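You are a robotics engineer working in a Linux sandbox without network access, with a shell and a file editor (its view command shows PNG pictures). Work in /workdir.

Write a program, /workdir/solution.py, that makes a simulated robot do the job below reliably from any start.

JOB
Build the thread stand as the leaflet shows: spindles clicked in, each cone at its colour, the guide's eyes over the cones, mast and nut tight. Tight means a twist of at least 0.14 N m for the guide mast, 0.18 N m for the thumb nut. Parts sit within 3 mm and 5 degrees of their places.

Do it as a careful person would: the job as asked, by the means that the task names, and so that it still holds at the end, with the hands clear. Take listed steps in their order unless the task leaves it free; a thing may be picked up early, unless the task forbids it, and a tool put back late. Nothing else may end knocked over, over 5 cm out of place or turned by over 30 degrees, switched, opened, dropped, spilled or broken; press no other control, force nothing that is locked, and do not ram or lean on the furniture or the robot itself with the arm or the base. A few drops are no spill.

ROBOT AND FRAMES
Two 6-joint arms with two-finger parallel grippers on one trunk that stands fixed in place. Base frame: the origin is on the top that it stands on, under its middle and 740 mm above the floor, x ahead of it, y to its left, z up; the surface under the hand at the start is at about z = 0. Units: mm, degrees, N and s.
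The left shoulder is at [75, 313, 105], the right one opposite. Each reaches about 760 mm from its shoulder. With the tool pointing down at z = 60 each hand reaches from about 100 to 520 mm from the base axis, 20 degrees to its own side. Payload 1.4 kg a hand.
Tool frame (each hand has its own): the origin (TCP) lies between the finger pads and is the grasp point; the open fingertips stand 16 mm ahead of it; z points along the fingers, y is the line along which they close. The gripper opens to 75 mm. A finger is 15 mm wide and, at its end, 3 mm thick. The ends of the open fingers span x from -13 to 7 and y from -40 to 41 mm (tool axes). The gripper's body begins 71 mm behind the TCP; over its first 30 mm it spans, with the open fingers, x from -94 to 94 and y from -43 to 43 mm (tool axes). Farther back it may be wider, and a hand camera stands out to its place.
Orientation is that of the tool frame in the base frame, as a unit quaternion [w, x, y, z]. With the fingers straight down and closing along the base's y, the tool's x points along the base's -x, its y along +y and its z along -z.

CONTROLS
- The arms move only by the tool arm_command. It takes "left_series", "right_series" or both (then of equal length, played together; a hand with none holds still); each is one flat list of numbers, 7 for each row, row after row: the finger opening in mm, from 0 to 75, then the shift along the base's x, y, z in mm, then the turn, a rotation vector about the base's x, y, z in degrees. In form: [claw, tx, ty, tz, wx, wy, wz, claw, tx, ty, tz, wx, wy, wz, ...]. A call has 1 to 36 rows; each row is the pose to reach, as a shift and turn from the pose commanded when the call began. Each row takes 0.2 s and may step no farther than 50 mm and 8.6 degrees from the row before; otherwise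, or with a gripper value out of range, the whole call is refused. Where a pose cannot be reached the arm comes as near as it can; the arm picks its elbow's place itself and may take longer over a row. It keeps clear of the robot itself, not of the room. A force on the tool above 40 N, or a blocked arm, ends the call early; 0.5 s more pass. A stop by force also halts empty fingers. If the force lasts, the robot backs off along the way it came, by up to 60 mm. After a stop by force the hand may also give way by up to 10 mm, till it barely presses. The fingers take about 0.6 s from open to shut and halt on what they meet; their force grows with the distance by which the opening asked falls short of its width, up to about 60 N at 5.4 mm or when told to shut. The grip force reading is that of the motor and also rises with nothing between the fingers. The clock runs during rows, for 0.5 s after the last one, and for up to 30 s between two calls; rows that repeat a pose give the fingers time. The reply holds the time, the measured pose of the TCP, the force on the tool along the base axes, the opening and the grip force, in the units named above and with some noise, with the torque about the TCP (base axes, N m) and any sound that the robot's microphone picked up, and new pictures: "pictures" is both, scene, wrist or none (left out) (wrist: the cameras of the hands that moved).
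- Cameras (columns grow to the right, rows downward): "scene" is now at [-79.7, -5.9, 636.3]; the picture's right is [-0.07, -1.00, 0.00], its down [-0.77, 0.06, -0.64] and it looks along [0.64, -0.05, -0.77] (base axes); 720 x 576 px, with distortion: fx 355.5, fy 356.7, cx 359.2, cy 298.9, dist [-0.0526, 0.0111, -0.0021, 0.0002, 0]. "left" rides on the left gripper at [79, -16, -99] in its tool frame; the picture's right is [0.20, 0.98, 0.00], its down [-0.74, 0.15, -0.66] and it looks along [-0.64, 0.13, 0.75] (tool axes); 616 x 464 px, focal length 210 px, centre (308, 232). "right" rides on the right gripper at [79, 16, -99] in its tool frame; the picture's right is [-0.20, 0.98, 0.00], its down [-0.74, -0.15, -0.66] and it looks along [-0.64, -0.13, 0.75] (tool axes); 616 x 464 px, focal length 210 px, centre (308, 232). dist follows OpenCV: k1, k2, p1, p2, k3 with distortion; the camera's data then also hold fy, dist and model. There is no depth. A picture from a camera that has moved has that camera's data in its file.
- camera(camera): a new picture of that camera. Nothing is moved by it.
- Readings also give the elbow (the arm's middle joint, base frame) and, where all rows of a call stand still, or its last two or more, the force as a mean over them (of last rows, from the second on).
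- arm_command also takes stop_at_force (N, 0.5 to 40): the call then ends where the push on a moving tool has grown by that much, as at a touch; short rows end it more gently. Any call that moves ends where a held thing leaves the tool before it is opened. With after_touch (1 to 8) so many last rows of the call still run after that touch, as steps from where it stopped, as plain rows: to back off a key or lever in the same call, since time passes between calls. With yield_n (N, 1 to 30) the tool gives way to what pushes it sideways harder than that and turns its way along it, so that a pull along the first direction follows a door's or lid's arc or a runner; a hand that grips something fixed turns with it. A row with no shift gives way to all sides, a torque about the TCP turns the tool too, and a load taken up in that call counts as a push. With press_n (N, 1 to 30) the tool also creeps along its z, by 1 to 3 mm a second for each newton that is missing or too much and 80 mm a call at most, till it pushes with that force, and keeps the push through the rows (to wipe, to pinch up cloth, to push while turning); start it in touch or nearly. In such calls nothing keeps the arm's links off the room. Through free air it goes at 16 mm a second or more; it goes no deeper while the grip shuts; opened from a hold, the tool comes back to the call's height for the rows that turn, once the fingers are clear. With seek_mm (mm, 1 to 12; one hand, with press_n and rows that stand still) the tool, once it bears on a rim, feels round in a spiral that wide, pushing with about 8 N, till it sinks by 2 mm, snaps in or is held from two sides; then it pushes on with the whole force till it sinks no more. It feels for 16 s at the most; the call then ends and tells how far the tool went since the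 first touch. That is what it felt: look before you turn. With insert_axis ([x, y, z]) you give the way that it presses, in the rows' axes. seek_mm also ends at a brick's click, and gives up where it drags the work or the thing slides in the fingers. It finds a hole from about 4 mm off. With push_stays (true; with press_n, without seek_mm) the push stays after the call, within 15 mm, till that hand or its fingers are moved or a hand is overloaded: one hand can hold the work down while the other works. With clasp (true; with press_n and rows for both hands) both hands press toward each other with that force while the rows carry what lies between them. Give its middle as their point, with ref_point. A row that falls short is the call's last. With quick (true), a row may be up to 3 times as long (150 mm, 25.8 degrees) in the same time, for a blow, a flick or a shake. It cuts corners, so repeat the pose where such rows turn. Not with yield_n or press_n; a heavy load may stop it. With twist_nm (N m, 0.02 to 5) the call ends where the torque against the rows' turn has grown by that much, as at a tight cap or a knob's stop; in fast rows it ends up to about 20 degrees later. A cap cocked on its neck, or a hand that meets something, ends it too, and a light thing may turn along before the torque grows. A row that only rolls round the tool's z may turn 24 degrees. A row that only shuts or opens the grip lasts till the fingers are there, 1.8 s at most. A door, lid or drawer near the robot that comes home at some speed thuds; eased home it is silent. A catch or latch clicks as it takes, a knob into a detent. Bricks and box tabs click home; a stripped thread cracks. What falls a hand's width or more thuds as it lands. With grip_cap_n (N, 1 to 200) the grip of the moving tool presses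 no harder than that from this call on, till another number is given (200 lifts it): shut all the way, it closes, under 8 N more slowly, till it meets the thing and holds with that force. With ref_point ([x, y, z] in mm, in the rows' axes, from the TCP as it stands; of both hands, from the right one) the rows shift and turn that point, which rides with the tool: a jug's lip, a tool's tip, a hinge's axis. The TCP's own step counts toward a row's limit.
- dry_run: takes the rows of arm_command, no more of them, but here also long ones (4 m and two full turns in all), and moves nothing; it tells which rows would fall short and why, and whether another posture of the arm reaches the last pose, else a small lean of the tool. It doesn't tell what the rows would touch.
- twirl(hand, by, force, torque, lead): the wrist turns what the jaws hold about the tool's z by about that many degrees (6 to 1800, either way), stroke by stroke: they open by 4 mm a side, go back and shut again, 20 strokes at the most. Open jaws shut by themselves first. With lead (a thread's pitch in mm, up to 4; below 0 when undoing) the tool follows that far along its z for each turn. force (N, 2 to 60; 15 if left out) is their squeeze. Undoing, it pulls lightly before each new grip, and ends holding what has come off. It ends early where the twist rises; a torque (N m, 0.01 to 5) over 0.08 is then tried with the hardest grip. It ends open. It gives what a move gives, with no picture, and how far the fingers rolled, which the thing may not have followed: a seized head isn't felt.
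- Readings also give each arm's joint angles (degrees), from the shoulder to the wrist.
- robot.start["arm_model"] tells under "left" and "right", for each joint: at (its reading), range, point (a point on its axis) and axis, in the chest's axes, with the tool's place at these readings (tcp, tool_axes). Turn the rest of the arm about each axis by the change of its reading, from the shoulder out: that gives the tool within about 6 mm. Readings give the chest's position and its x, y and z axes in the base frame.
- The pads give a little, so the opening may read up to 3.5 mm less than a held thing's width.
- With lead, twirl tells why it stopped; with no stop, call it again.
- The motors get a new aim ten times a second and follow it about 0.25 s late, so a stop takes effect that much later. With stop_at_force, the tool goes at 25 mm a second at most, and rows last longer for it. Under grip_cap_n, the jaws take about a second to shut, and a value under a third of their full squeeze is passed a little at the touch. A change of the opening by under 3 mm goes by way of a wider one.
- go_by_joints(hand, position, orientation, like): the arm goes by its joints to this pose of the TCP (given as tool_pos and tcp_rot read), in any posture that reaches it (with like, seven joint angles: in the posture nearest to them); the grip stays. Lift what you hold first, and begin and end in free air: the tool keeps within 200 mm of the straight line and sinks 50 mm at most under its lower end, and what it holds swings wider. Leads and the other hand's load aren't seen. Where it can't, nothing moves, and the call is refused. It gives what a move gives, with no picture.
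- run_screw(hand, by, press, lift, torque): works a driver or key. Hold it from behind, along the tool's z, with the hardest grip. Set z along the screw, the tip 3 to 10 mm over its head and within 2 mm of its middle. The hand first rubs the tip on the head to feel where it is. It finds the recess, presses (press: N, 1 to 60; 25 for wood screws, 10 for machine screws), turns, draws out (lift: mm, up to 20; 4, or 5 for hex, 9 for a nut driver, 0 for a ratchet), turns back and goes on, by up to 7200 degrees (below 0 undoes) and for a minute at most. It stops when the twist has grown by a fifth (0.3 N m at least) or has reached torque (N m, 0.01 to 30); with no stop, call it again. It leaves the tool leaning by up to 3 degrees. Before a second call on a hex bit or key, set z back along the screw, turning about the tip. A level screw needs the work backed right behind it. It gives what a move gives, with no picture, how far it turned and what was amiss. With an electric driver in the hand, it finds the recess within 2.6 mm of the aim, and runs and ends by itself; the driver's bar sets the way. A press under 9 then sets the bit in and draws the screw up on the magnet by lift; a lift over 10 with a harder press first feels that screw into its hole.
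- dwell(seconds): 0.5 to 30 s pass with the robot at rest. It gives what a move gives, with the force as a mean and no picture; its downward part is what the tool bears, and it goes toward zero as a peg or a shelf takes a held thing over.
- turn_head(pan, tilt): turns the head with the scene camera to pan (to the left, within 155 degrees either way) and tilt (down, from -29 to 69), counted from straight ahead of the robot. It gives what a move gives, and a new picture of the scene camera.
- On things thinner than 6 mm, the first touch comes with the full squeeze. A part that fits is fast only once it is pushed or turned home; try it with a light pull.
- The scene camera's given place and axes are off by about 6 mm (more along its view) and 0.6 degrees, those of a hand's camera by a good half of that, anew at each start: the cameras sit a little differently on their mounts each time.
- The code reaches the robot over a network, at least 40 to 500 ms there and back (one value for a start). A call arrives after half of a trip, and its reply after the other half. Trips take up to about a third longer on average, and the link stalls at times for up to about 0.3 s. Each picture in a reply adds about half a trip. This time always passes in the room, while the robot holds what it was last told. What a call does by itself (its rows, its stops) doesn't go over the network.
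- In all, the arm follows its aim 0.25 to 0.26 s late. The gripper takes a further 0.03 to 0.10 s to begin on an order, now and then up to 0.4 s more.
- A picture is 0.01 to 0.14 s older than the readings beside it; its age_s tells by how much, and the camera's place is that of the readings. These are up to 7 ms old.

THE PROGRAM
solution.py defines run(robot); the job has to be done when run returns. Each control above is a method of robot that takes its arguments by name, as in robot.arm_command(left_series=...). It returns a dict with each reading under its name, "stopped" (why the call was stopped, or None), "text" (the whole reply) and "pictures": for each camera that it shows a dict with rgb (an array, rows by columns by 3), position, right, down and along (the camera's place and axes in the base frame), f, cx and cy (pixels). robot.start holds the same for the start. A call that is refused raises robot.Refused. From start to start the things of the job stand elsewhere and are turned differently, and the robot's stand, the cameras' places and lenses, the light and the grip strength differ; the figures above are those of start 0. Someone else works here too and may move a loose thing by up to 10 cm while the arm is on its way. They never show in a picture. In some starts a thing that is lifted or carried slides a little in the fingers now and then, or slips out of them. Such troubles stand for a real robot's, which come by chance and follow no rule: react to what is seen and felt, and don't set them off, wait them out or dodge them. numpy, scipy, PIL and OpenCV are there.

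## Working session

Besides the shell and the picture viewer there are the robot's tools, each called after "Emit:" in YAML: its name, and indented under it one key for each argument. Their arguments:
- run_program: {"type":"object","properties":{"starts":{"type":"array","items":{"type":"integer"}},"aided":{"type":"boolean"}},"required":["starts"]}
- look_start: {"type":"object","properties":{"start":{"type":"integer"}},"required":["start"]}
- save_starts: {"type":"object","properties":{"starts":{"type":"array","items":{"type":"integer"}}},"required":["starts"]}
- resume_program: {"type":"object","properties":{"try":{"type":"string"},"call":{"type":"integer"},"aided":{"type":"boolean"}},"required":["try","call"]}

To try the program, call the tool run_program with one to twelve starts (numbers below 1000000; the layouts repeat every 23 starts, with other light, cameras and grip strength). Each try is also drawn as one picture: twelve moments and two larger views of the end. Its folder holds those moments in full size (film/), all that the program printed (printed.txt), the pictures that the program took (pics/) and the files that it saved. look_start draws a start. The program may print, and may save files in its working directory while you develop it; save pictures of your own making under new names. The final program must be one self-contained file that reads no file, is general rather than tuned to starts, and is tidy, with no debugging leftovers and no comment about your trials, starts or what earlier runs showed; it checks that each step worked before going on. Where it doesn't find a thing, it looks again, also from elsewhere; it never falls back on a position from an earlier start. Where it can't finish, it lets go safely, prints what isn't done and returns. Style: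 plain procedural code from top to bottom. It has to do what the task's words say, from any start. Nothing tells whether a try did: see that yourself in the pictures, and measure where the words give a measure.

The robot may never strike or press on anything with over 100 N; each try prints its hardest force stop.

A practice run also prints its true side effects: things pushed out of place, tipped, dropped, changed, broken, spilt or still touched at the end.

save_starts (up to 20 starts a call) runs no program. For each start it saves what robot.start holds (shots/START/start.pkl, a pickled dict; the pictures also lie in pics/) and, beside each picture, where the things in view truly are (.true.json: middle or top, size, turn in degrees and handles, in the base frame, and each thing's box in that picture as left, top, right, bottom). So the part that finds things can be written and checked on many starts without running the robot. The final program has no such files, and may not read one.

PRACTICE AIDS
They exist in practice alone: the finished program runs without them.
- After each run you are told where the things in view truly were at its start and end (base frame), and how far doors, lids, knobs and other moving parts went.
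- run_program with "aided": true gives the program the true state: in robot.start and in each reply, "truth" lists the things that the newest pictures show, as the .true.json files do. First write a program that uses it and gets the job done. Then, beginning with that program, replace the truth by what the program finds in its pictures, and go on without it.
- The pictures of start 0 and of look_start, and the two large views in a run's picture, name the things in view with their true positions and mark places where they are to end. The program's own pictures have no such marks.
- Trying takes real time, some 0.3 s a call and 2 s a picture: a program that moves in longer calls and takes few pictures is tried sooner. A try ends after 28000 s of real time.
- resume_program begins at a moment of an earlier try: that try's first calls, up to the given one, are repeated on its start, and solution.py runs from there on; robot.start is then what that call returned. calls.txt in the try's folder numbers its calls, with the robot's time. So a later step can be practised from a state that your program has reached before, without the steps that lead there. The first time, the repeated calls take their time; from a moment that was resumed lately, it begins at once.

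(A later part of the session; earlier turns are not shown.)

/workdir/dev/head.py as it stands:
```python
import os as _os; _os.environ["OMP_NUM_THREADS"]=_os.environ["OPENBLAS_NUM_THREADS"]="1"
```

View /workdir/v/a.jpg

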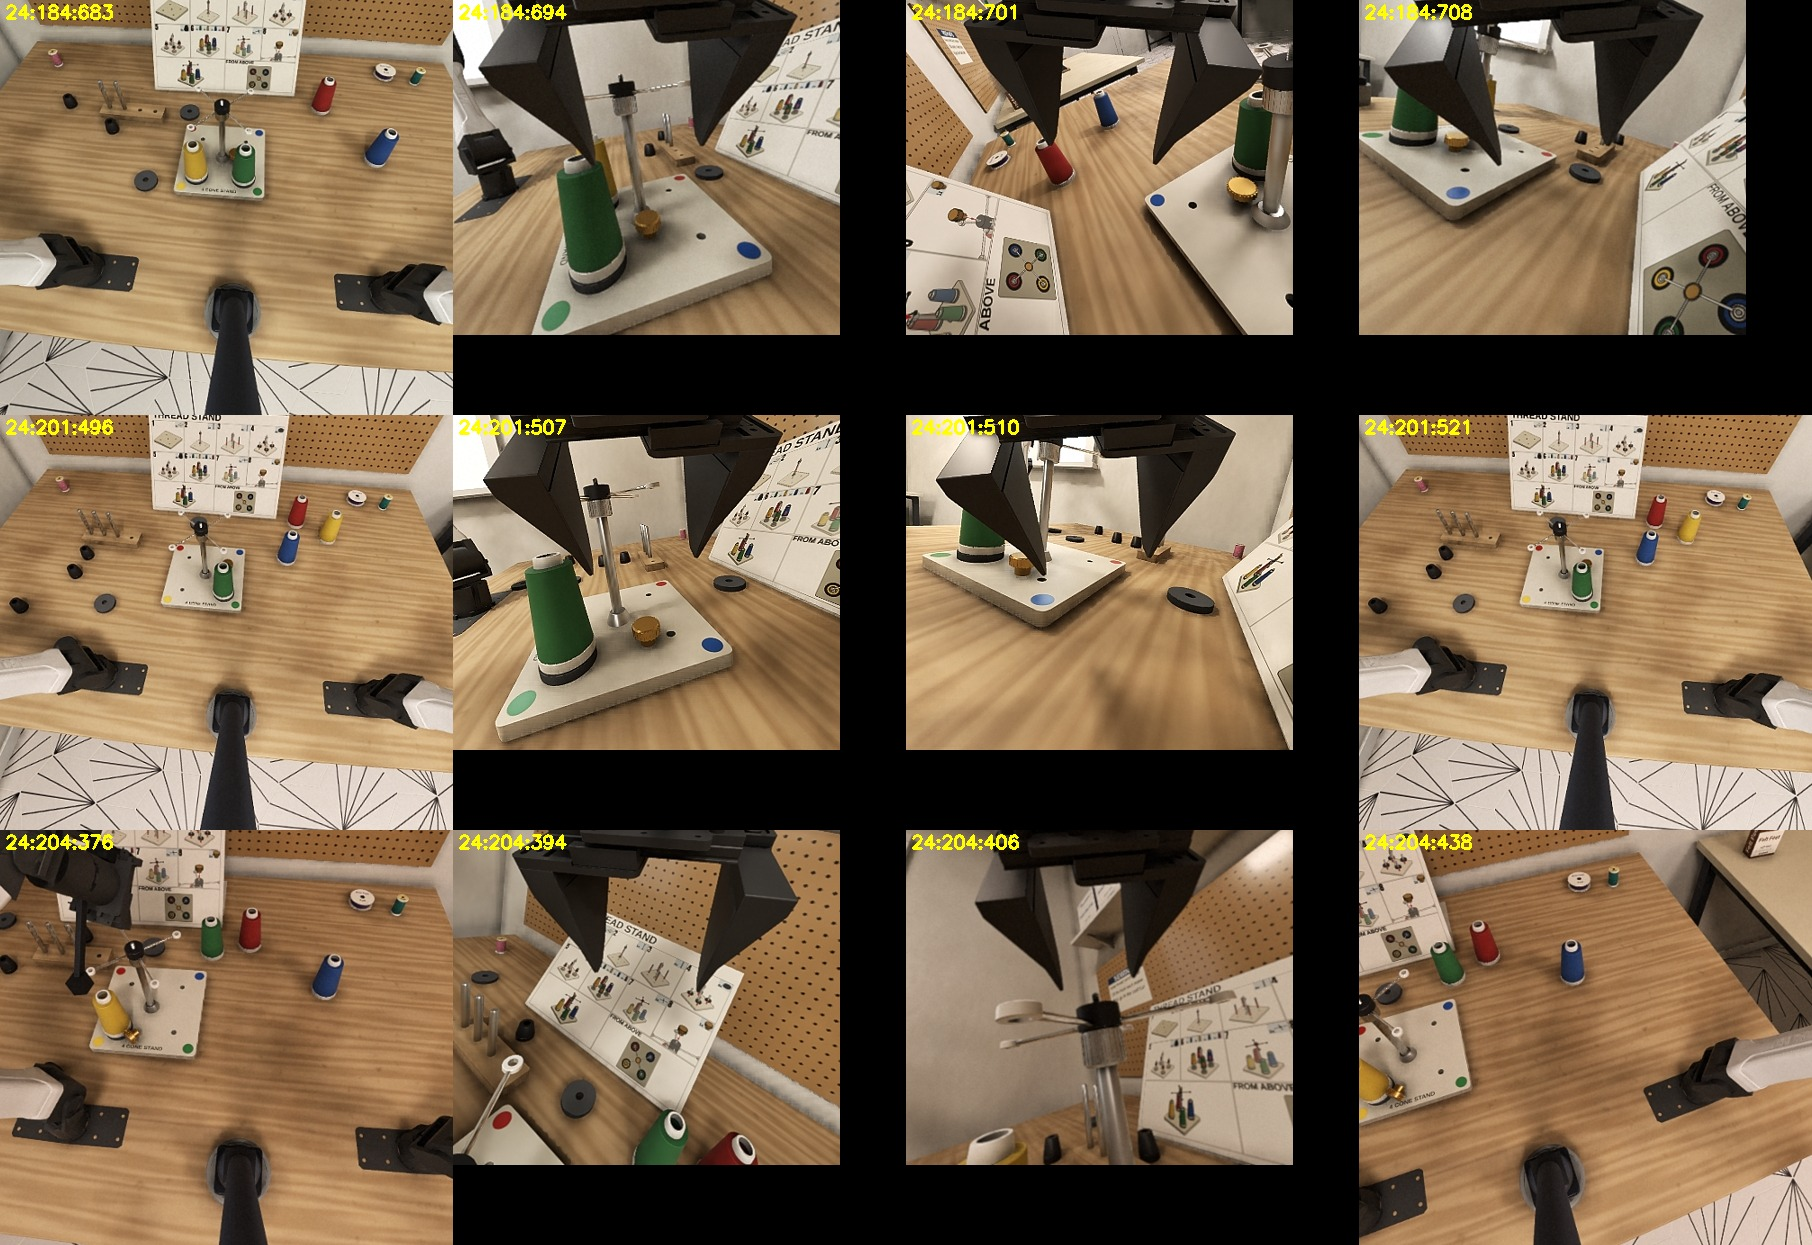

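```bash
cd /workdir; wc -l src/*.py; cat dev/build.sh; grep -n "dbg\|keep_state" src/*.py | wc -l
```

```text
   261 src/p1_model.py
   207 src/p2_belief.py
   389 src/p3_vision.py
   287 src/p4_search.py
   300 src/p5_motion.py
   193 src/p6_looking.py
   210 src/p7_planning.py
   415 src/p8_handling.py
   174 src/p9_job.py
  2436 total
#!/bin/bash
# build.sh [extra files...] : development build with the logging wrapper
cd /workdir; cat dev/head.py src/p*.py "$@" dev/wrap.py > solution.py; python3 -m py_compile solution.py && wc -l solution.py
34
```

```bash
cd /workdir; cat src/p9*.py
```

```text
# ------------------------------------------------------------------ the job

STEPS = ("mast", "spindles", "felt pads", "adapters", "cones", "guide", "thumb nut")


def available(kind):
    """The parts of a kind that are at hand, after a search for any that are missing and a close look at any in doubt."""
    names = [name for name in PART_KINDS if PART_KINDS[name] == kind and PARTS.get(name, {}).get("holder") != "plate"]
    for _ in range(4):
        wanted = set(names + ["rack"] * (kind == "spindle")) & set(missing())
        if wanted or PARTS["plate"]["misses"]:
            survey()
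            seek(sorted(wanted))
        unsure = [name for name, part in PARTS.items() if part["unsure"]]
        for name in unsure:
            examine(name)
        if all(name in PARTS for name in unsure):
            break
    return [name for name in names if name in PARTS and not {name, PARTS[name]["holder"]} & set(missing())]


def fetch(kind, seat):
    """Gets a part of this kind into a hand so that it can be set on the seat, if need be by way of handier places."""
    glance()
    for _ in range(6):
        names, plan = available(kind), NO_PLAN
        strays = [name for name in names if name in LOST or fallen(name)]
        for choice in (strays, [name for name in names if name not in strays]):
            if choice and plan is NO_PLAN:
                plan = next_move(choice, seat)
        if names and plan is NO_PLAN:
            plan = clearing_move(names[0], seat)
        if plan is NO_PLAN:
            for name in strays:
                PARTS[name]["unsure"] = True
            raise Trouble(f"there is no way to get hold of the {kind}" if names else f"no {kind} is to be found")
        dbg("PLAN", plan["name"], plan["hand"], plan["cost"], np.arctan2(-plan["grip"][1][2, 0], -plan["grip"][1][2, 2]) / DEG, part_pose(plan["name"])[0], plan["seat"]["pose"][0])
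        pick(plan)
        if plan["seat"] is seat:
            return
        set_down(plan["hand"], plan["name"], plan["seat"])
    raise Trouble(f"the {kind} can't be brought to its place")


def regrasp(name, seat):
    """Takes hold again of a part that is on its seat's pin or in its hole."""
    kind, world = PARTS[name]["kind"], surroundings(name)
    plan = best_pick(name, part_pose(name), endings(kind, dict(seat, entry=0), grips_for(kind), world), world)
    if plan is NO_PLAN:
        raise Trouble(f"there is no way to get hold of the {kind} again")
    dbg("REGRASP", name, plan["hand"], plan["cost"])
    grasp(plan)


def put_aside(hand, name):
    """Sets the held part down nearby, in the first posture that the grip on it allows."""
    kind, grip, world = PARTS[name]["kind"], invert(own_pose(name)), surroundings(name)
    for lean_deg in RELEASE_LEANS_DEG[kind] + [lean(part_pose(name)) / DEG]:
        for stop in stopovers(name, [lean_deg], part_pose(name)[0]):
            if place_cost(hand, kind, grip, stop, world)[0] < 20:
                set_down(hand, name, stop)
                PARTS[name]["unsure"] = name in LOST
                return
    raise Trouble(f"there is no place to set the {kind} down")


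def free_hands(kind, seat, keep=False):
    """Lets go of all after a step has gone wrong; only with keep, a part that is still well held stays in its hand."""
    for hand, arm in ARMS.items():
        name = held_by(hand)
        if name:
            set_grip(hand, 0)
        if name and name == occupant(kind, seat):
            hand_over(name, "plate")
        elif name and arm["gap"] < 3:
            forget(name)
            snap(hand), snap("scene")  # dbg
        elif name and (not keep or arm["gap"] + 1.5 < 0.7 * arm["width"]):
            put_aside(hand, name)
        if not held_by(hand) and not parked(hand):
            let_go(hand, kind)


def recover(kind, seat, keep):
    """Frees the hands and looks where everything is. A part that was lost at its seat may have dropped into place or hang on the pin's tip."""
    free_hands(kind, seat, keep)
    if not any(map(held_by, SIDE)):
        glance()
        name = occupant(kind, seat) or next((name for name, spot in LOST.items() if name not in PARTS and PART_KINDS[name] == kind
                                             and norm((spot - seat_pose(seat)[0])[:2]) < 30), None)
        if name and not PARTS["plate"]["misses"]:
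            inspect(name, seat)
            if name not in PARTS and kind not in ("mast", "spindle"):
                inspect(name, seat, height=seat["entry"] - 5)
        survey()


def install(kind, seat, fasten):
    """Puts a part of this kind in its place unless one sits well there, and tries again after anything that goes wrong."""
    troubles = []
    for attempt in range(12):
        keep_state(f"{kind} {seat['pose'][0]}")
        try:
            if attempt - 1 in troubles:
                recover(kind, seat, keep=len(troubles) % 2)
            name = occupant(kind, seat)
            if name and (seat["fast"] or fasten is slide_on) and sits_well(name, seat, min(2 + 0.15 * attempt, 3)):
                return
            if name:
                regrasp(name, seat)
            elif not any(map(held_by, SIDE)):
                fetch(kind, seat)
                ROBOT["heard"] = ""
            hand = next(filter(held_by, SIDE))
            if not name or (fasten is slide_on and height_over(name, seat) > seat["entry"] - 12):
                name = held_by(hand)
                insert(hand, name, seat)
            fasten(hand, name, seat)
            inspect(name, seat, hand)
        except Trouble as trouble:
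            print(f"Trying again, as {trouble}.")
            dbg("TROUBLE", trouble)
            troubles.append(attempt)
    persist(free_hands, kind, seat)
    raise Trouble(f"the {kind} could not be put in its place")


def persist(action, *arguments):
    """Does something, and begins it anew a few times if it goes wrong."""
    for _ in range(3):
        try:
            return action(*arguments)
        except Trouble as trouble:
            print(f"Trying again, as {trouble}.")
            dbg("TROUBLE", trouble)
    return action(*arguments)


def leaflet():
    """For each of STEPS, the kinds of its parts with their seats, and the way to fasten them."""
    return [([("mast", seat_on("plate", 0 * UP, 13))], screw_on),
            ([("spindle", seat_on("plate", hole - PIN * UP, PIN)) for hole in HOLES], click_in),
            ([("pad", seat_on("plate", hole, 95, 32)) for hole in HOLES], slide_on),
            ([("adapter", seat_on("plate", hole + 10 * UP, 85, 22)) for hole in HOLES], slide_on),
            ([(colour, seat_on("plate", hole + 10 * UP, 85)) for colour, hole in zip(PARTS["plate"]["colours"], HOLES)], slide_on),
            ([("guide", seat_on("plate", 165 * UP, 26))], slide_on),
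            ([("nut", seat_on("plate", 181 * UP, 10))], screw_on)]


def run(robot):
    start_belief()
    start_arms(robot)
    undone = list(STEPS)
    try:
        for hand in SIDE:
            persist(park_high, hand)
        persist(survey)
        for hand in SIDE:
            persist(calibrate, hand)
        dbg("missing", missing())
        persist(seek, [name for name in missing() if name not in PARTS])
        for seats, fasten in leaflet():
            for kind, seat in hardest_first(seats) + seats:
                install(kind, seat, fasten)
            print(f"Done: {undone.pop(0)}.")
    except Trouble as trouble:
        print(f"Stopped, as {trouble}. Not done: {', '.join(undone)}.")
    try:
        for hand in SIDE:
            if not held_by(hand):
                persist(park, hand)
    except Trouble as trouble:
        print(f"An arm is not parked, as {trouble}.")
    look("scene")  # dbg
```

```bash
cd /workdir; cat src/p8*.py
```

```text
# ------------------------------------------------------------------ picking up

def miss_of(pose, goal):
    """The shift and turn from a pose to a goal."""
    return np.r_[goal[0] - pose[0], turn_vector(goal[1] @ pose[1].T)]


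def height_over(name, seat):
    return (part_pose(name)[0] - seat_pose(seat)[0])[2]


def off_axis(name, seat):
    return norm((part_pose(name)[0] - seat_pose(seat)[0])[:2])


def aligned(name, seat, height):
    """The pose at a height over a seat that a part reaches with the least spin."""
    spin = heading(seat_pose(seat)[1].T @ part_pose(name)[1])
    return seat_pose(seat, height, spin - wrap(spin, np.pi / 2) * (name == "guide" and seat["base"] == "plate"))


def settle(hand, pose_of, goal, spread, tries=7):
    """Nudges the arm until a pose that rides with the tool is within a spread of its goal. Returns the distance left."""
    allowed = np.diag(1 / spread)
    for count in range(tries):
        miss = miss_of(pose_of(), goal)
        dbg("   miss", miss[:3], miss[3:] / DEG)
        if norm(allowed @ miss) < 1 + 0.2 * max(count - 2, 0):
            break
        nudge(hand, pose_of()[0], miss, allowed)
    return norm(pose_of()[0] - goal[0])


def shift(hand, goal, speed, learn=True):
    follow(hand, straight(hand, goal, speed), learn)


def confirm(hand, name, reach, *also):
    """Looks whether a part is still where it was, and searches the same picture for those that are not."""
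    holder, view = PARTS[name]["holder"], look(hand, *also, name, reach=reach)
    absent = [other for other, seen in view["seen"].items() if seen is False]
    gone = holder != "plate" and PARTS[name]["misses"] > (2 if holder == "rack" else 0)
    if gone:
        forget(name)
    find_missing(view, absent)
    if gone:
        EMPTY_SPOTS.append(LOST[name])
    if gone or set(also) & set(absent):
        raise Trouble(f"the {PART_KINDS[name]} is not where it was")


def grip_on(hand, name):
    return chain(invert(part_pose(name)), tool_pose(hand))


def shut_on(hand, name, force=200):
    set_grip(hand, 0, force)
    ARMS[hand]["width"] = ARMS[hand]["gap"] + 1.5
    if abs(ARMS[hand]["width"] - hold_of(PART_KINDS[name], grip_on(hand, name))[1]) > 5:
        forget(name)
        raise Trouble(f"the fingers missed the {PART_KINDS[name]}")


def note_grasp(hand, name):
    """The part now rides with the hand, and the shut fingers have centred it between them."""
    height = hold_of(PART_KINDS[name], grip_on(hand, name))[0]

    def pinched():
        return chain(own_pose(name), (height * UP, np.eye(3)))
    hand_over(name, hand)
    doubt(name, about(pinched()[0] - own_pose(name)[0], np.r_[0.7, 2.5, 0.7, np.array([2, 1.2, 2]) * DEG]))
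    rates, (place, axes) = sensitivity(pinched, [name]), pinched()
    rows = np.array([rates[1], np.cross(axes[:, 2], [0, 1, 0]) @ rates[3:]])
    information = np.diag(1 / np.array([0.3, 0.4 * DEG]) ** 2)
    fuse(rows, information, -information @ [place[1], axes[1, 2]])
    PARTS[name]["misses"] = 0


def grasp(plan):
    """Goes to a part, makes sure that it is there, and shuts the fingers on it."""
    hand, name = plan["hand"], plan["name"]
    kind, arm, rise = PARTS[name]["kind"], ARMS[hand], GRIPS[PARTS[name]["kind"]]["rise"]

    def aim(height=0.0):
        return raised(chain(part_pose(name), plan["grip"]), height)
    arm["failed"].append(aim())
    park(OTHER[hand])
    arm["grip"] = plan["opening"]
    travel(hand, joints_for(hand, aim(rise)))
    confirm(hand, name, 280, *filter(None, [PARTS[name]["holder"]]))
    if stance_cost(hand, aim(), arm["grip"], 0, surroundings(name), 4) == np.inf:
        raise Trouble(f"something is in the way to the {kind}")
    if norm(miss_of(tool_pose(hand), aim())[:2]) > 8:
        shift(hand, aim(rise - 10), 0.3)
    shift(hand, aim(3), 0.3)
    confirm(hand, name, 0)
    if settle(hand, lambda: tool_pose(hand), aim(), pose_spread(1.2, 1.2, 1.5, 4)) > 5:
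        raise Trouble(f"the fingers don't get to the {kind}")
    shut_on(hand, name)
    dbg("gap", arm["gap"], miss_of(tool_pose(hand), aim())[:3])
    arm["failed"].pop()
    note_grasp(hand, name)


def see_hold(hand, *also):
    """Sees how the held part lies in the fingers, which may have closed in on its thin top. Returns the view."""
    name, arm = held_by(hand), ARMS[hand]
    height, width = GRIPS[PART_KINDS[name]]["holds"][-1]
    before = own_pose(name)  # dbg
    if width < 0.7 * arm["width"] and abs(arm["gap"] + 1 - width) < 3:
        arm["width"], axes = width, own_pose(name)[1]
        set_part(name, PART_KINDS[name], (11 * UP - height * axes[:, 2], axes), pose_spread(2, 3, 3, 3), hand, height)
    view = look(hand, name, *also, reach=0)
    if not view["seen"][name]:
        measure(view, name, 0.55, 3.5 * looseness(name))
    dbg("  held", ARMS[hand]["gap"], PARTS[name]["misses"], miss_of(before, own_pose(name)) / np.r_[1, 1, 1, DEG, DEG, DEG])
    return view


def check_hold(hand, *also):
    """Makes sure that the part is still well in the fingers. Returns the view."""
    name, view = held_by(hand), see_hold(hand, *also)
    if ARMS[hand]["gap"] + 1.5 < 0.7 * ARMS[hand]["width"]:
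        raise Trouble(f"the {PART_KINDS[name]} has slipped")
    if PARTS[name]["misses"] > 2:
        raise Trouble(f"the {PART_KINDS[name]} has shifted in the fingers")
    if view["seen"].get("plate") is False:
        raise Trouble("the base plate is not where it was")
    return view


def draw_out(hand, name):
    """Draws a gripped spindle straight out of its hole, and makes sure that the rack stays behind."""
    hole, rack = seat_on("rack", RACK_HOLES[name] - PIN * UP), part_pose("rack")
    dbg("  draw", lean(part_pose(name)) / DEG, miss_of(part_pose(name), aligned(name, hole, 0))[:3])
    if lean(part_pose(name)) > 1.2 * DEG:
        settle(hand, lambda: part_pose(name), aligned(name, hole, 1), pose_spread(1.2, 3, 0.9, 10), 3)
    start = tool_pose(hand)
    shift(hand, raised(start, 26), 0.15)
    view = check_hold(hand)
    if measure(view, "rack") is False:
        measure(view, "rack", 0.7, about(rack[1] @ RACK_HOLES[name], pose_spread(3, 15, 4, 2)))
    dbg("  rack", view["fits"].get("rack") if "fits" in view else None)
    PARTS["rack"]["misses"] = 0
    dbg("  drawn", height_over(name, hole), miss_of(rack, part_pose("rack")) / np.r_[1, 1, 1, DEG, DEG, DEG], PARTS["rack"]["misses"])
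    if height_over(name, hole) < PIN and seat_pose(hole, PIN)[0][2] > RACK_TOP + 8:
        shift(hand, start, 0.15)
        hand_over(name, "rack")
        note_found("rack", rack, [])
        raise Trouble("the rack came up with the spindle")


def pick(plan):
    hand, name = plan["hand"], plan["name"]
    from_rack = name in racked()
    grasp(plan)
    if from_rack:
        draw_out(hand, name)
    else:
        shift(hand, raised(tool_pose(hand), GRIPS[PARTS[name]["kind"]]["rise"]), 0.3)
        check_hold(hand)


# ------------------------------------------------------------------ setting down

PLAY = {"mast": 1.4, "spindle": 1.5, "pad": 1.6, "adapter": 1.6, "guide": 1.0, "nut": 1.2, **{colour: 3.5 for colour in COLOURS}}
# Where to feel for a hole, beyond and to the left of where it is seen; a camera tells distance less well than direction.
AIMS = [(0, 0), (1.6, 0), (-1.6, 0), (0.8, 1.1), (0.8, -1.1), (3, 0), (-1, -1.2), (-1, 1.2), (2.2, 1), (2.2, -1), (-3, 0),
        (0, 2.2), (0, -2.2), (4.2, 0)]


def clicked():
    return "snap" in ROBOT["heard"] or "click" in ROBOT["heard"]


def carrying(hand, goal):
    """The tool's pose that brings the held part to a pose."""
    return chain(goal, invert(own_pose(held_by(hand))))


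def occupant(kind, seat):
    """The part of this kind that is already on the seat's pin or in its hole, if any."""
    for name, part in PARTS.items():
        started = part["holder"] in SIDE and height_over(name, seat) < seat["entry"] - 2.5
        if part["kind"] == kind and off_axis(name, seat) < 12 and (started or part["holder"] == "plate"):
            return name
    return None


def bring_over(hand, name, seat):
    """Carries the held part over its seat. Returns the spin that it is to have there."""
    cost, spin = place_cost(hand, PARTS[name]["kind"], invert(own_pose(name)), seat, surroundings(name), 3)
    if cost == np.inf:
        raise Trouble(f"the {PARTS[name]['kind']} is held so that it can't be set in place")
    travel(hand, joints_for(hand, carrying(hand, seat_pose(seat, seat["entry"] + 15, spin))))
    return spin


def mouth_of(seat, spin, stack):
    """The pose in which a part meets its hole, or the tip of the pin that stands among the parts of this stack."""
    place, axes = seat_pose(seat, seat["entry"], spin)
    for foot, pin in (part_pose(name) for name in stack if PARTS[name]["kind"] in ("mast", "spindle")):
        place = foot + pin[:, 2] * (place - foot)[2]
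    return place, axes


def try_entry(hand, name, mouth, aim, stack):
    """Pushes the held part gently down at an offset from the mouth of its seat, and tells whether it has gone in."""
    enough, play = 3.7 if name == "nut" else 5.2, PLAY[PART_KINDS[name]]
    for push in (8, 11) if name == "mast" else (8, 11, 14):
        shift(hand, carrying(hand, raised(chain(aim, mouth), -push)), 0.08, learn=False)
        miss = miss_of(part_pose(name), mouth)
        dbg("  lowered", -miss[:3] - aim[0], ARMS[hand]["force"])
        if miss[2] > enough:
            check_hold(hand, "plate", *stack)
            miss = miss_of(part_pose(name), mouth)
            dbg("  seen at", -miss[:3] - aim[0], lean(part_pose(name)) / DEG)
            if miss[2] > enough - 0.8 and norm(miss[:2]) < 3.5 + play:
                return True
        if miss[2] < (3 if norm(miss[:2] + aim[0][:2]) > 1 + play else 1.5):
            break
    return False


def insert(hand, name, seat):
    """Brings the held part to its seat and starts it in the hole or on the pin, feeling about while it stays on the rim."""
    kind, spin = PARTS[name]["kind"], bring_over(hand, name, seat)
    spread = (pose_spread(0.6, 2.5, 1.5, 1.5) if kind == "guide" else pose_spread(2.2, 6, 4, 20) if kind in COLOURS else
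              pose_spread(0.9, 3, 2, 10) if kind in ("pad", "adapter") else pose_spread(0.6, 2.5, 1, 10))
    stack = [other for other, part in PARTS.items() if part["holder"] == "plate" and off_axis(other, seat) < 10]
    check_hold(hand, "plate", *stack)
    for ahead, aside in AIMS:
        aim = rot_z(facing(tool_pose(hand))) @ [ahead, aside, 0], np.eye(3)
        shift(hand, carrying(hand, raised(chain(aim, mouth_of(seat, spin, stack)), 4)), 0.2)
        check_hold(hand, "plate", *stack)
        mouth = mouth_of(seat, spin, stack)
        dbg("  aim", aim[0][:2], (mouth[0] - seat_pose(seat)[0])[:2])
        settle(hand, lambda: part_pose(name), raised(chain(aim, mouth), 3), spread)
        if try_entry(hand, name, mouth, aim, stack) or (kind == "spindle" and clicked()):
            return
    shift(hand, raised(tool_pose(hand), 15), 0.2)
    raise Trouble(f"the {kind} does not go on")


def withdraw(hand, height):
    joints = ARMS[hand]["joints"]
    follow(hand, paced(hand, [lifted(hand, joints, part) for part in np.linspace(0, height, 6)], 0.4))


def let_go(hand, kind):
    """Opens the fingers and draws them up, clear of a part of this kind."""
    set_grip(hand, max(min(ARMS[hand]["width"] + 18, 75), ARMS[hand]["grip"]))
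    withdraw(hand, GRIPS[kind]["rise"])


def set_down(hand, name, seat):
    """Sets the held part on the table. A guide that is stood on its edge to be turned over slides down off the fingers."""
    kind = PARTS[name]["kind"]
    bring_over(hand, name, seat)
    see_hold(hand)
    shift(hand, carrying(hand, aligned(name, seat, 5)), 0.2)
    settle(hand, lambda: part_pose(name), aligned(name, seat, 5), pose_spread(5, 2, 1.5, 10))
    shift(hand, carrying(hand, aligned(name, seat, -3)), 0.08, learn=False)
    relax(hand)
    on_edge = kind == "guide" and np.sin(lean(part_pose(name))) > 0.5
    set_part(name, kind, resting(kind, part_pose(name)), pose_spread(4, 0.1, 0.1, 3), pivot=MIDDLE[kind][2])
    if on_edge:
        set_grip(hand, 75)
        shift(hand, chain(tool_pose(hand), (-80 * UP, np.eye(3))), 0.25)
    let_go(hand, kind)
    confirm(hand, name, 220)


# ------------------------------------------------------------------ fastening

FIRM_TWIST = 0.42


def press(hand, point, force):
    """Presses straight down at a point for a moment."""
    joints = ARMS[hand]["joints"]
    way = np.linalg.solve(jacobian(hand, joints, point), np.r_[-UP, 0, 0, 0])
    rest, push = joints + leads(hand, joints, way), pushing(hand, joints, point, -force * UP)
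    play(hand, [rest + share * push for share in (0.2, 0.4, 0.6, 0.8, 1, 1)])
    dbg("  press", force, ARMS[hand]["force"], miss_of(pose_at(hand, joints), tool_pose(hand))[:3])
    relax(hand)


def click_in(hand, name, seat):
    """Presses a spindle, harder and harder, until it is heard to click."""
    shift(hand, carrying(hand, aligned(name, seat, 0)), 0.08, learn=False)
    for force in (6, 9, 13, 18):
        press(hand, part_pose(name)[0], force)
        if clicked():
            seat["fast"] = True
            hand_over(name, "plate")
            let_go(hand, "spindle")
            return
        check_hold(hand, "plate")
        if height_over(name, seat) > PIN - 4:
            break
    shift(hand, raised(tool_pose(hand), PIN + 2), 0.1, learn=False)
    raise Trouble("the spindle does not click in")


def slide_on(hand, name, seat):
    """Takes a part down its pin, as far as there is room for the hand, and lets it go well centred."""
    shift(hand, carrying(hand, aligned(name, seat, max(seat["stop"] - 2, 3))), 0.17, learn=False)
    if not seat["stop"]:
        check_hold(hand, "plate")
        spread = pose_spread(1.5, 1.5, 2, 0.6) if name == "guide" else pose_spread(0.9, 1.5, 1.5, 10)
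        settle(hand, lambda: part_pose(name), aligned(name, seat, 2), spread, 5)
    dbg("  down", miss_of(seat_pose(seat, seat["stop"]), part_pose(name))[:3], ARMS[hand]["force"])
    hand_over(name, "plate")
    let_go(hand, PARTS[name]["kind"])


def twist(hand, point, torque):
    """Twists the gripped part steadily clockwise for a moment. Returns the twist with which it resists."""
    joints = ARMS[hand]["joints"]
    way = np.linalg.solve(jacobian(hand, joints, point), np.r_[0, 0, 0, -UP])
    rest, push = joints + leads(hand, joints, way), pushing(hand, joints, point, 0 * UP, -torque * UP)
    play(hand, [rest + 0.8 * push] + [rest + push] * 3)
    dbg("  twist", torque, ARMS[hand]["torque"], ARMS[hand]["force"], miss_of(pose_at(hand, joints), tool_pose(hand))[5] / DEG, ARMS[hand]["gap"])
    return ARMS[hand]["torque"][2]


def screw_on(hand, name, seat):
    """Turns a part down its thread, stroke by stroke, until it stands firm against a twist well above the one asked for."""
    kind = PARTS[name]["kind"]
    shift(hand, carrying(hand, aligned(name, seat, max(height_over(name, seat) - 6, 0))), 0.08, learn=False)
    head = GRIPS[kind]["holds"][0]
    if lean(tool_pose(hand)) < 115 * DEG or hold_of(kind, grip_on(hand, name)) != head:
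        raise Trouble(f"the {kind} needs another grip to be screwed")
    grip, middle = invert(own_pose(name)), bearing(hand, seat_pose(seat)[0])
    grip = chain((np.zeros(3), rot_z(-facing(grip))), grip)
    set_part(name, kind, raised(seat["pose"], height_over(name, seat)), pose_spread(0.2, 1.5, 0.2, 0), "plate")

    def joints_at(angle):
        return joints_for(hand, chain((part_pose(name)[0], rot_z(angle)), grip))

    def angle_now():
        return middle + wrap(facing(tool_pose(hand)) - middle)

    def arc(end, speed):
        return paced(hand, [joints_at(angle) for angle in np.linspace(angle_now(), end, 30)], speed)

    def end_of_arc(step):
        angle, world = middle, surroundings(name)
        while abs(angle - middle) < 80 * DEG and joint_margin(joints_at(angle + step)) > 5 * DEG and stance_cost(
                hand, pose_at(hand, joints_at(angle + step)), head[1] + 24, 0, world) < 9:
            angle += step
        return angle

    def tighten():
        set_grip(hand, 0)
        felt = [twist(hand, part_pose(name)[0], 0.5)]
        while felt[-1] < FIRM_TWIST and angle_now() > last and len(felt) < 25 and (len(felt) < 3 or np.mean(felt[-3:]) > 0.14):
            felt.append(twist(hand, part_pose(name)[0], 0.7))
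        relax(hand)
        return felt[-1] >= FIRM_TWIST or (len(felt) == 25 and np.mean(felt[-10:]) > 0.75 * FIRM_TWIST)
    first, last, stops = end_of_arc(2 * DEG), end_of_arc(-2 * DEG), 0
    dbg("screw", height_over(name, seat), first / DEG, last / DEG)
    for stroke in range(45):
        shut_on(hand, name, 30)
        place, path = part_pose(name)[0], arc(last, 0.6 if height_over(name, seat) < 1.8 else 0.9)
        commands = [command + pushing(hand, joints, place, -2 * UP) for command, joints in zip(led(hand, path), path)]
        stopped = play(hand, commands + [commands[-1], path[-1] + ARMS[hand]["ease"]], twist_nm=0.25)["stopped"]
        dbg("  stroke", stroke, ARMS[hand]["torque"], miss_of(seat_pose(seat), chain(tool_pose(hand), invert(grip)))[:3], ARMS[hand]["gap"])
        stops = stops + 1 if stopped else 0
        tight = stopped and tighten()
        set_grip(hand, head[1] + 18)
        doubt(name, about(0 * UP, pose_spread(0, 0.7, 0, 0)))
        if stopped or stroke % 2 == 0:
            look(hand, *(["mast", "guide"] if kind == "nut" else []), name, "plate", reach=0)
            dbg("  height", height_over(name, seat), wrap(heading(own_pose("guide")[1]), np.pi / 2) / DEG if kind == "nut" else "")
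        if tight and height_over(name, seat) < 2:
            seat["fast"] = True
            withdraw(hand, GRIPS[kind]["rise"])
            return
        if stops > 5:
            raise Trouble(f"the {kind} jams before it is down")
        follow(hand, arc(first, 1))
    raise Trouble(f"the {kind} does not get tight")


def sits_well(name, seat, limit):
    """Whether a part on the plate is within so many millimetres of its place, and the guide's eyes as well."""
    kind, pose = PARTS[name]["kind"], own_pose(name)
    miss = middle_of(kind, pose) - middle_of(kind, seat["pose"])
    askew = abs(wrap(heading(pose[1]), np.pi / 2)) * norm(HOLES[0]) * (name == "guide")
    return max(norm(miss[:2]), abs(miss[2]) - 0.7, askew) < limit and lean(pose) < 3.5 * DEG


def inspect(name, seat, hand=None, height=0.0):
    """Sees how a part sits at about a height on its pin or in its hole, from more sides where in doubt or where it has much play.

    Each view votes on whether it is there at all, and so does a hand that has just let go of it.
    """
    kind, votes = PART_KINDS[name], int(hand is not None)
    spread = (pose_spread(3, 3, 12, 12) if height else pose_spread(0.2, 2, 0.4, 0) if kind in ("mast", "spindle", "nut") else
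              pose_spread(2 if kind in COLOURS else 0.6, 3, 1, 3))
    set_part(name, kind, raised(spun(seat["pose"], heading(own_pose(name)[1]) if name in PARTS else 0), height), spread, "plate")
    for aside in (0, 40, -40):
        view = (look(hand, "plate", name, reach=220) if hand and not aside else
                look_at(middle_of(kind, seat_pose(seat, height)), aside, 70, "plate", name))
        seen = view and (view["seen"][name] or measure(view, name, 0.6, about(0 * UP, pose_spread(1, seat["entry"] / 3, 4, 12))))
        votes += {True: 1, None: 0, False: -1}[seen]
        dbg("PLACED", name, votes, own_pose(name)[0] - seat["pose"][0], lean(own_pose(name)) / DEG, wrap(heading(own_pose(name)[1]), np.pi / 2) / DEG)
        if votes > 1 and sits_well(name, seat, 1.8) and kind not in COLOURS:
            return
    if votes < 1 and not seat["fast"]:
        forget(name)
```

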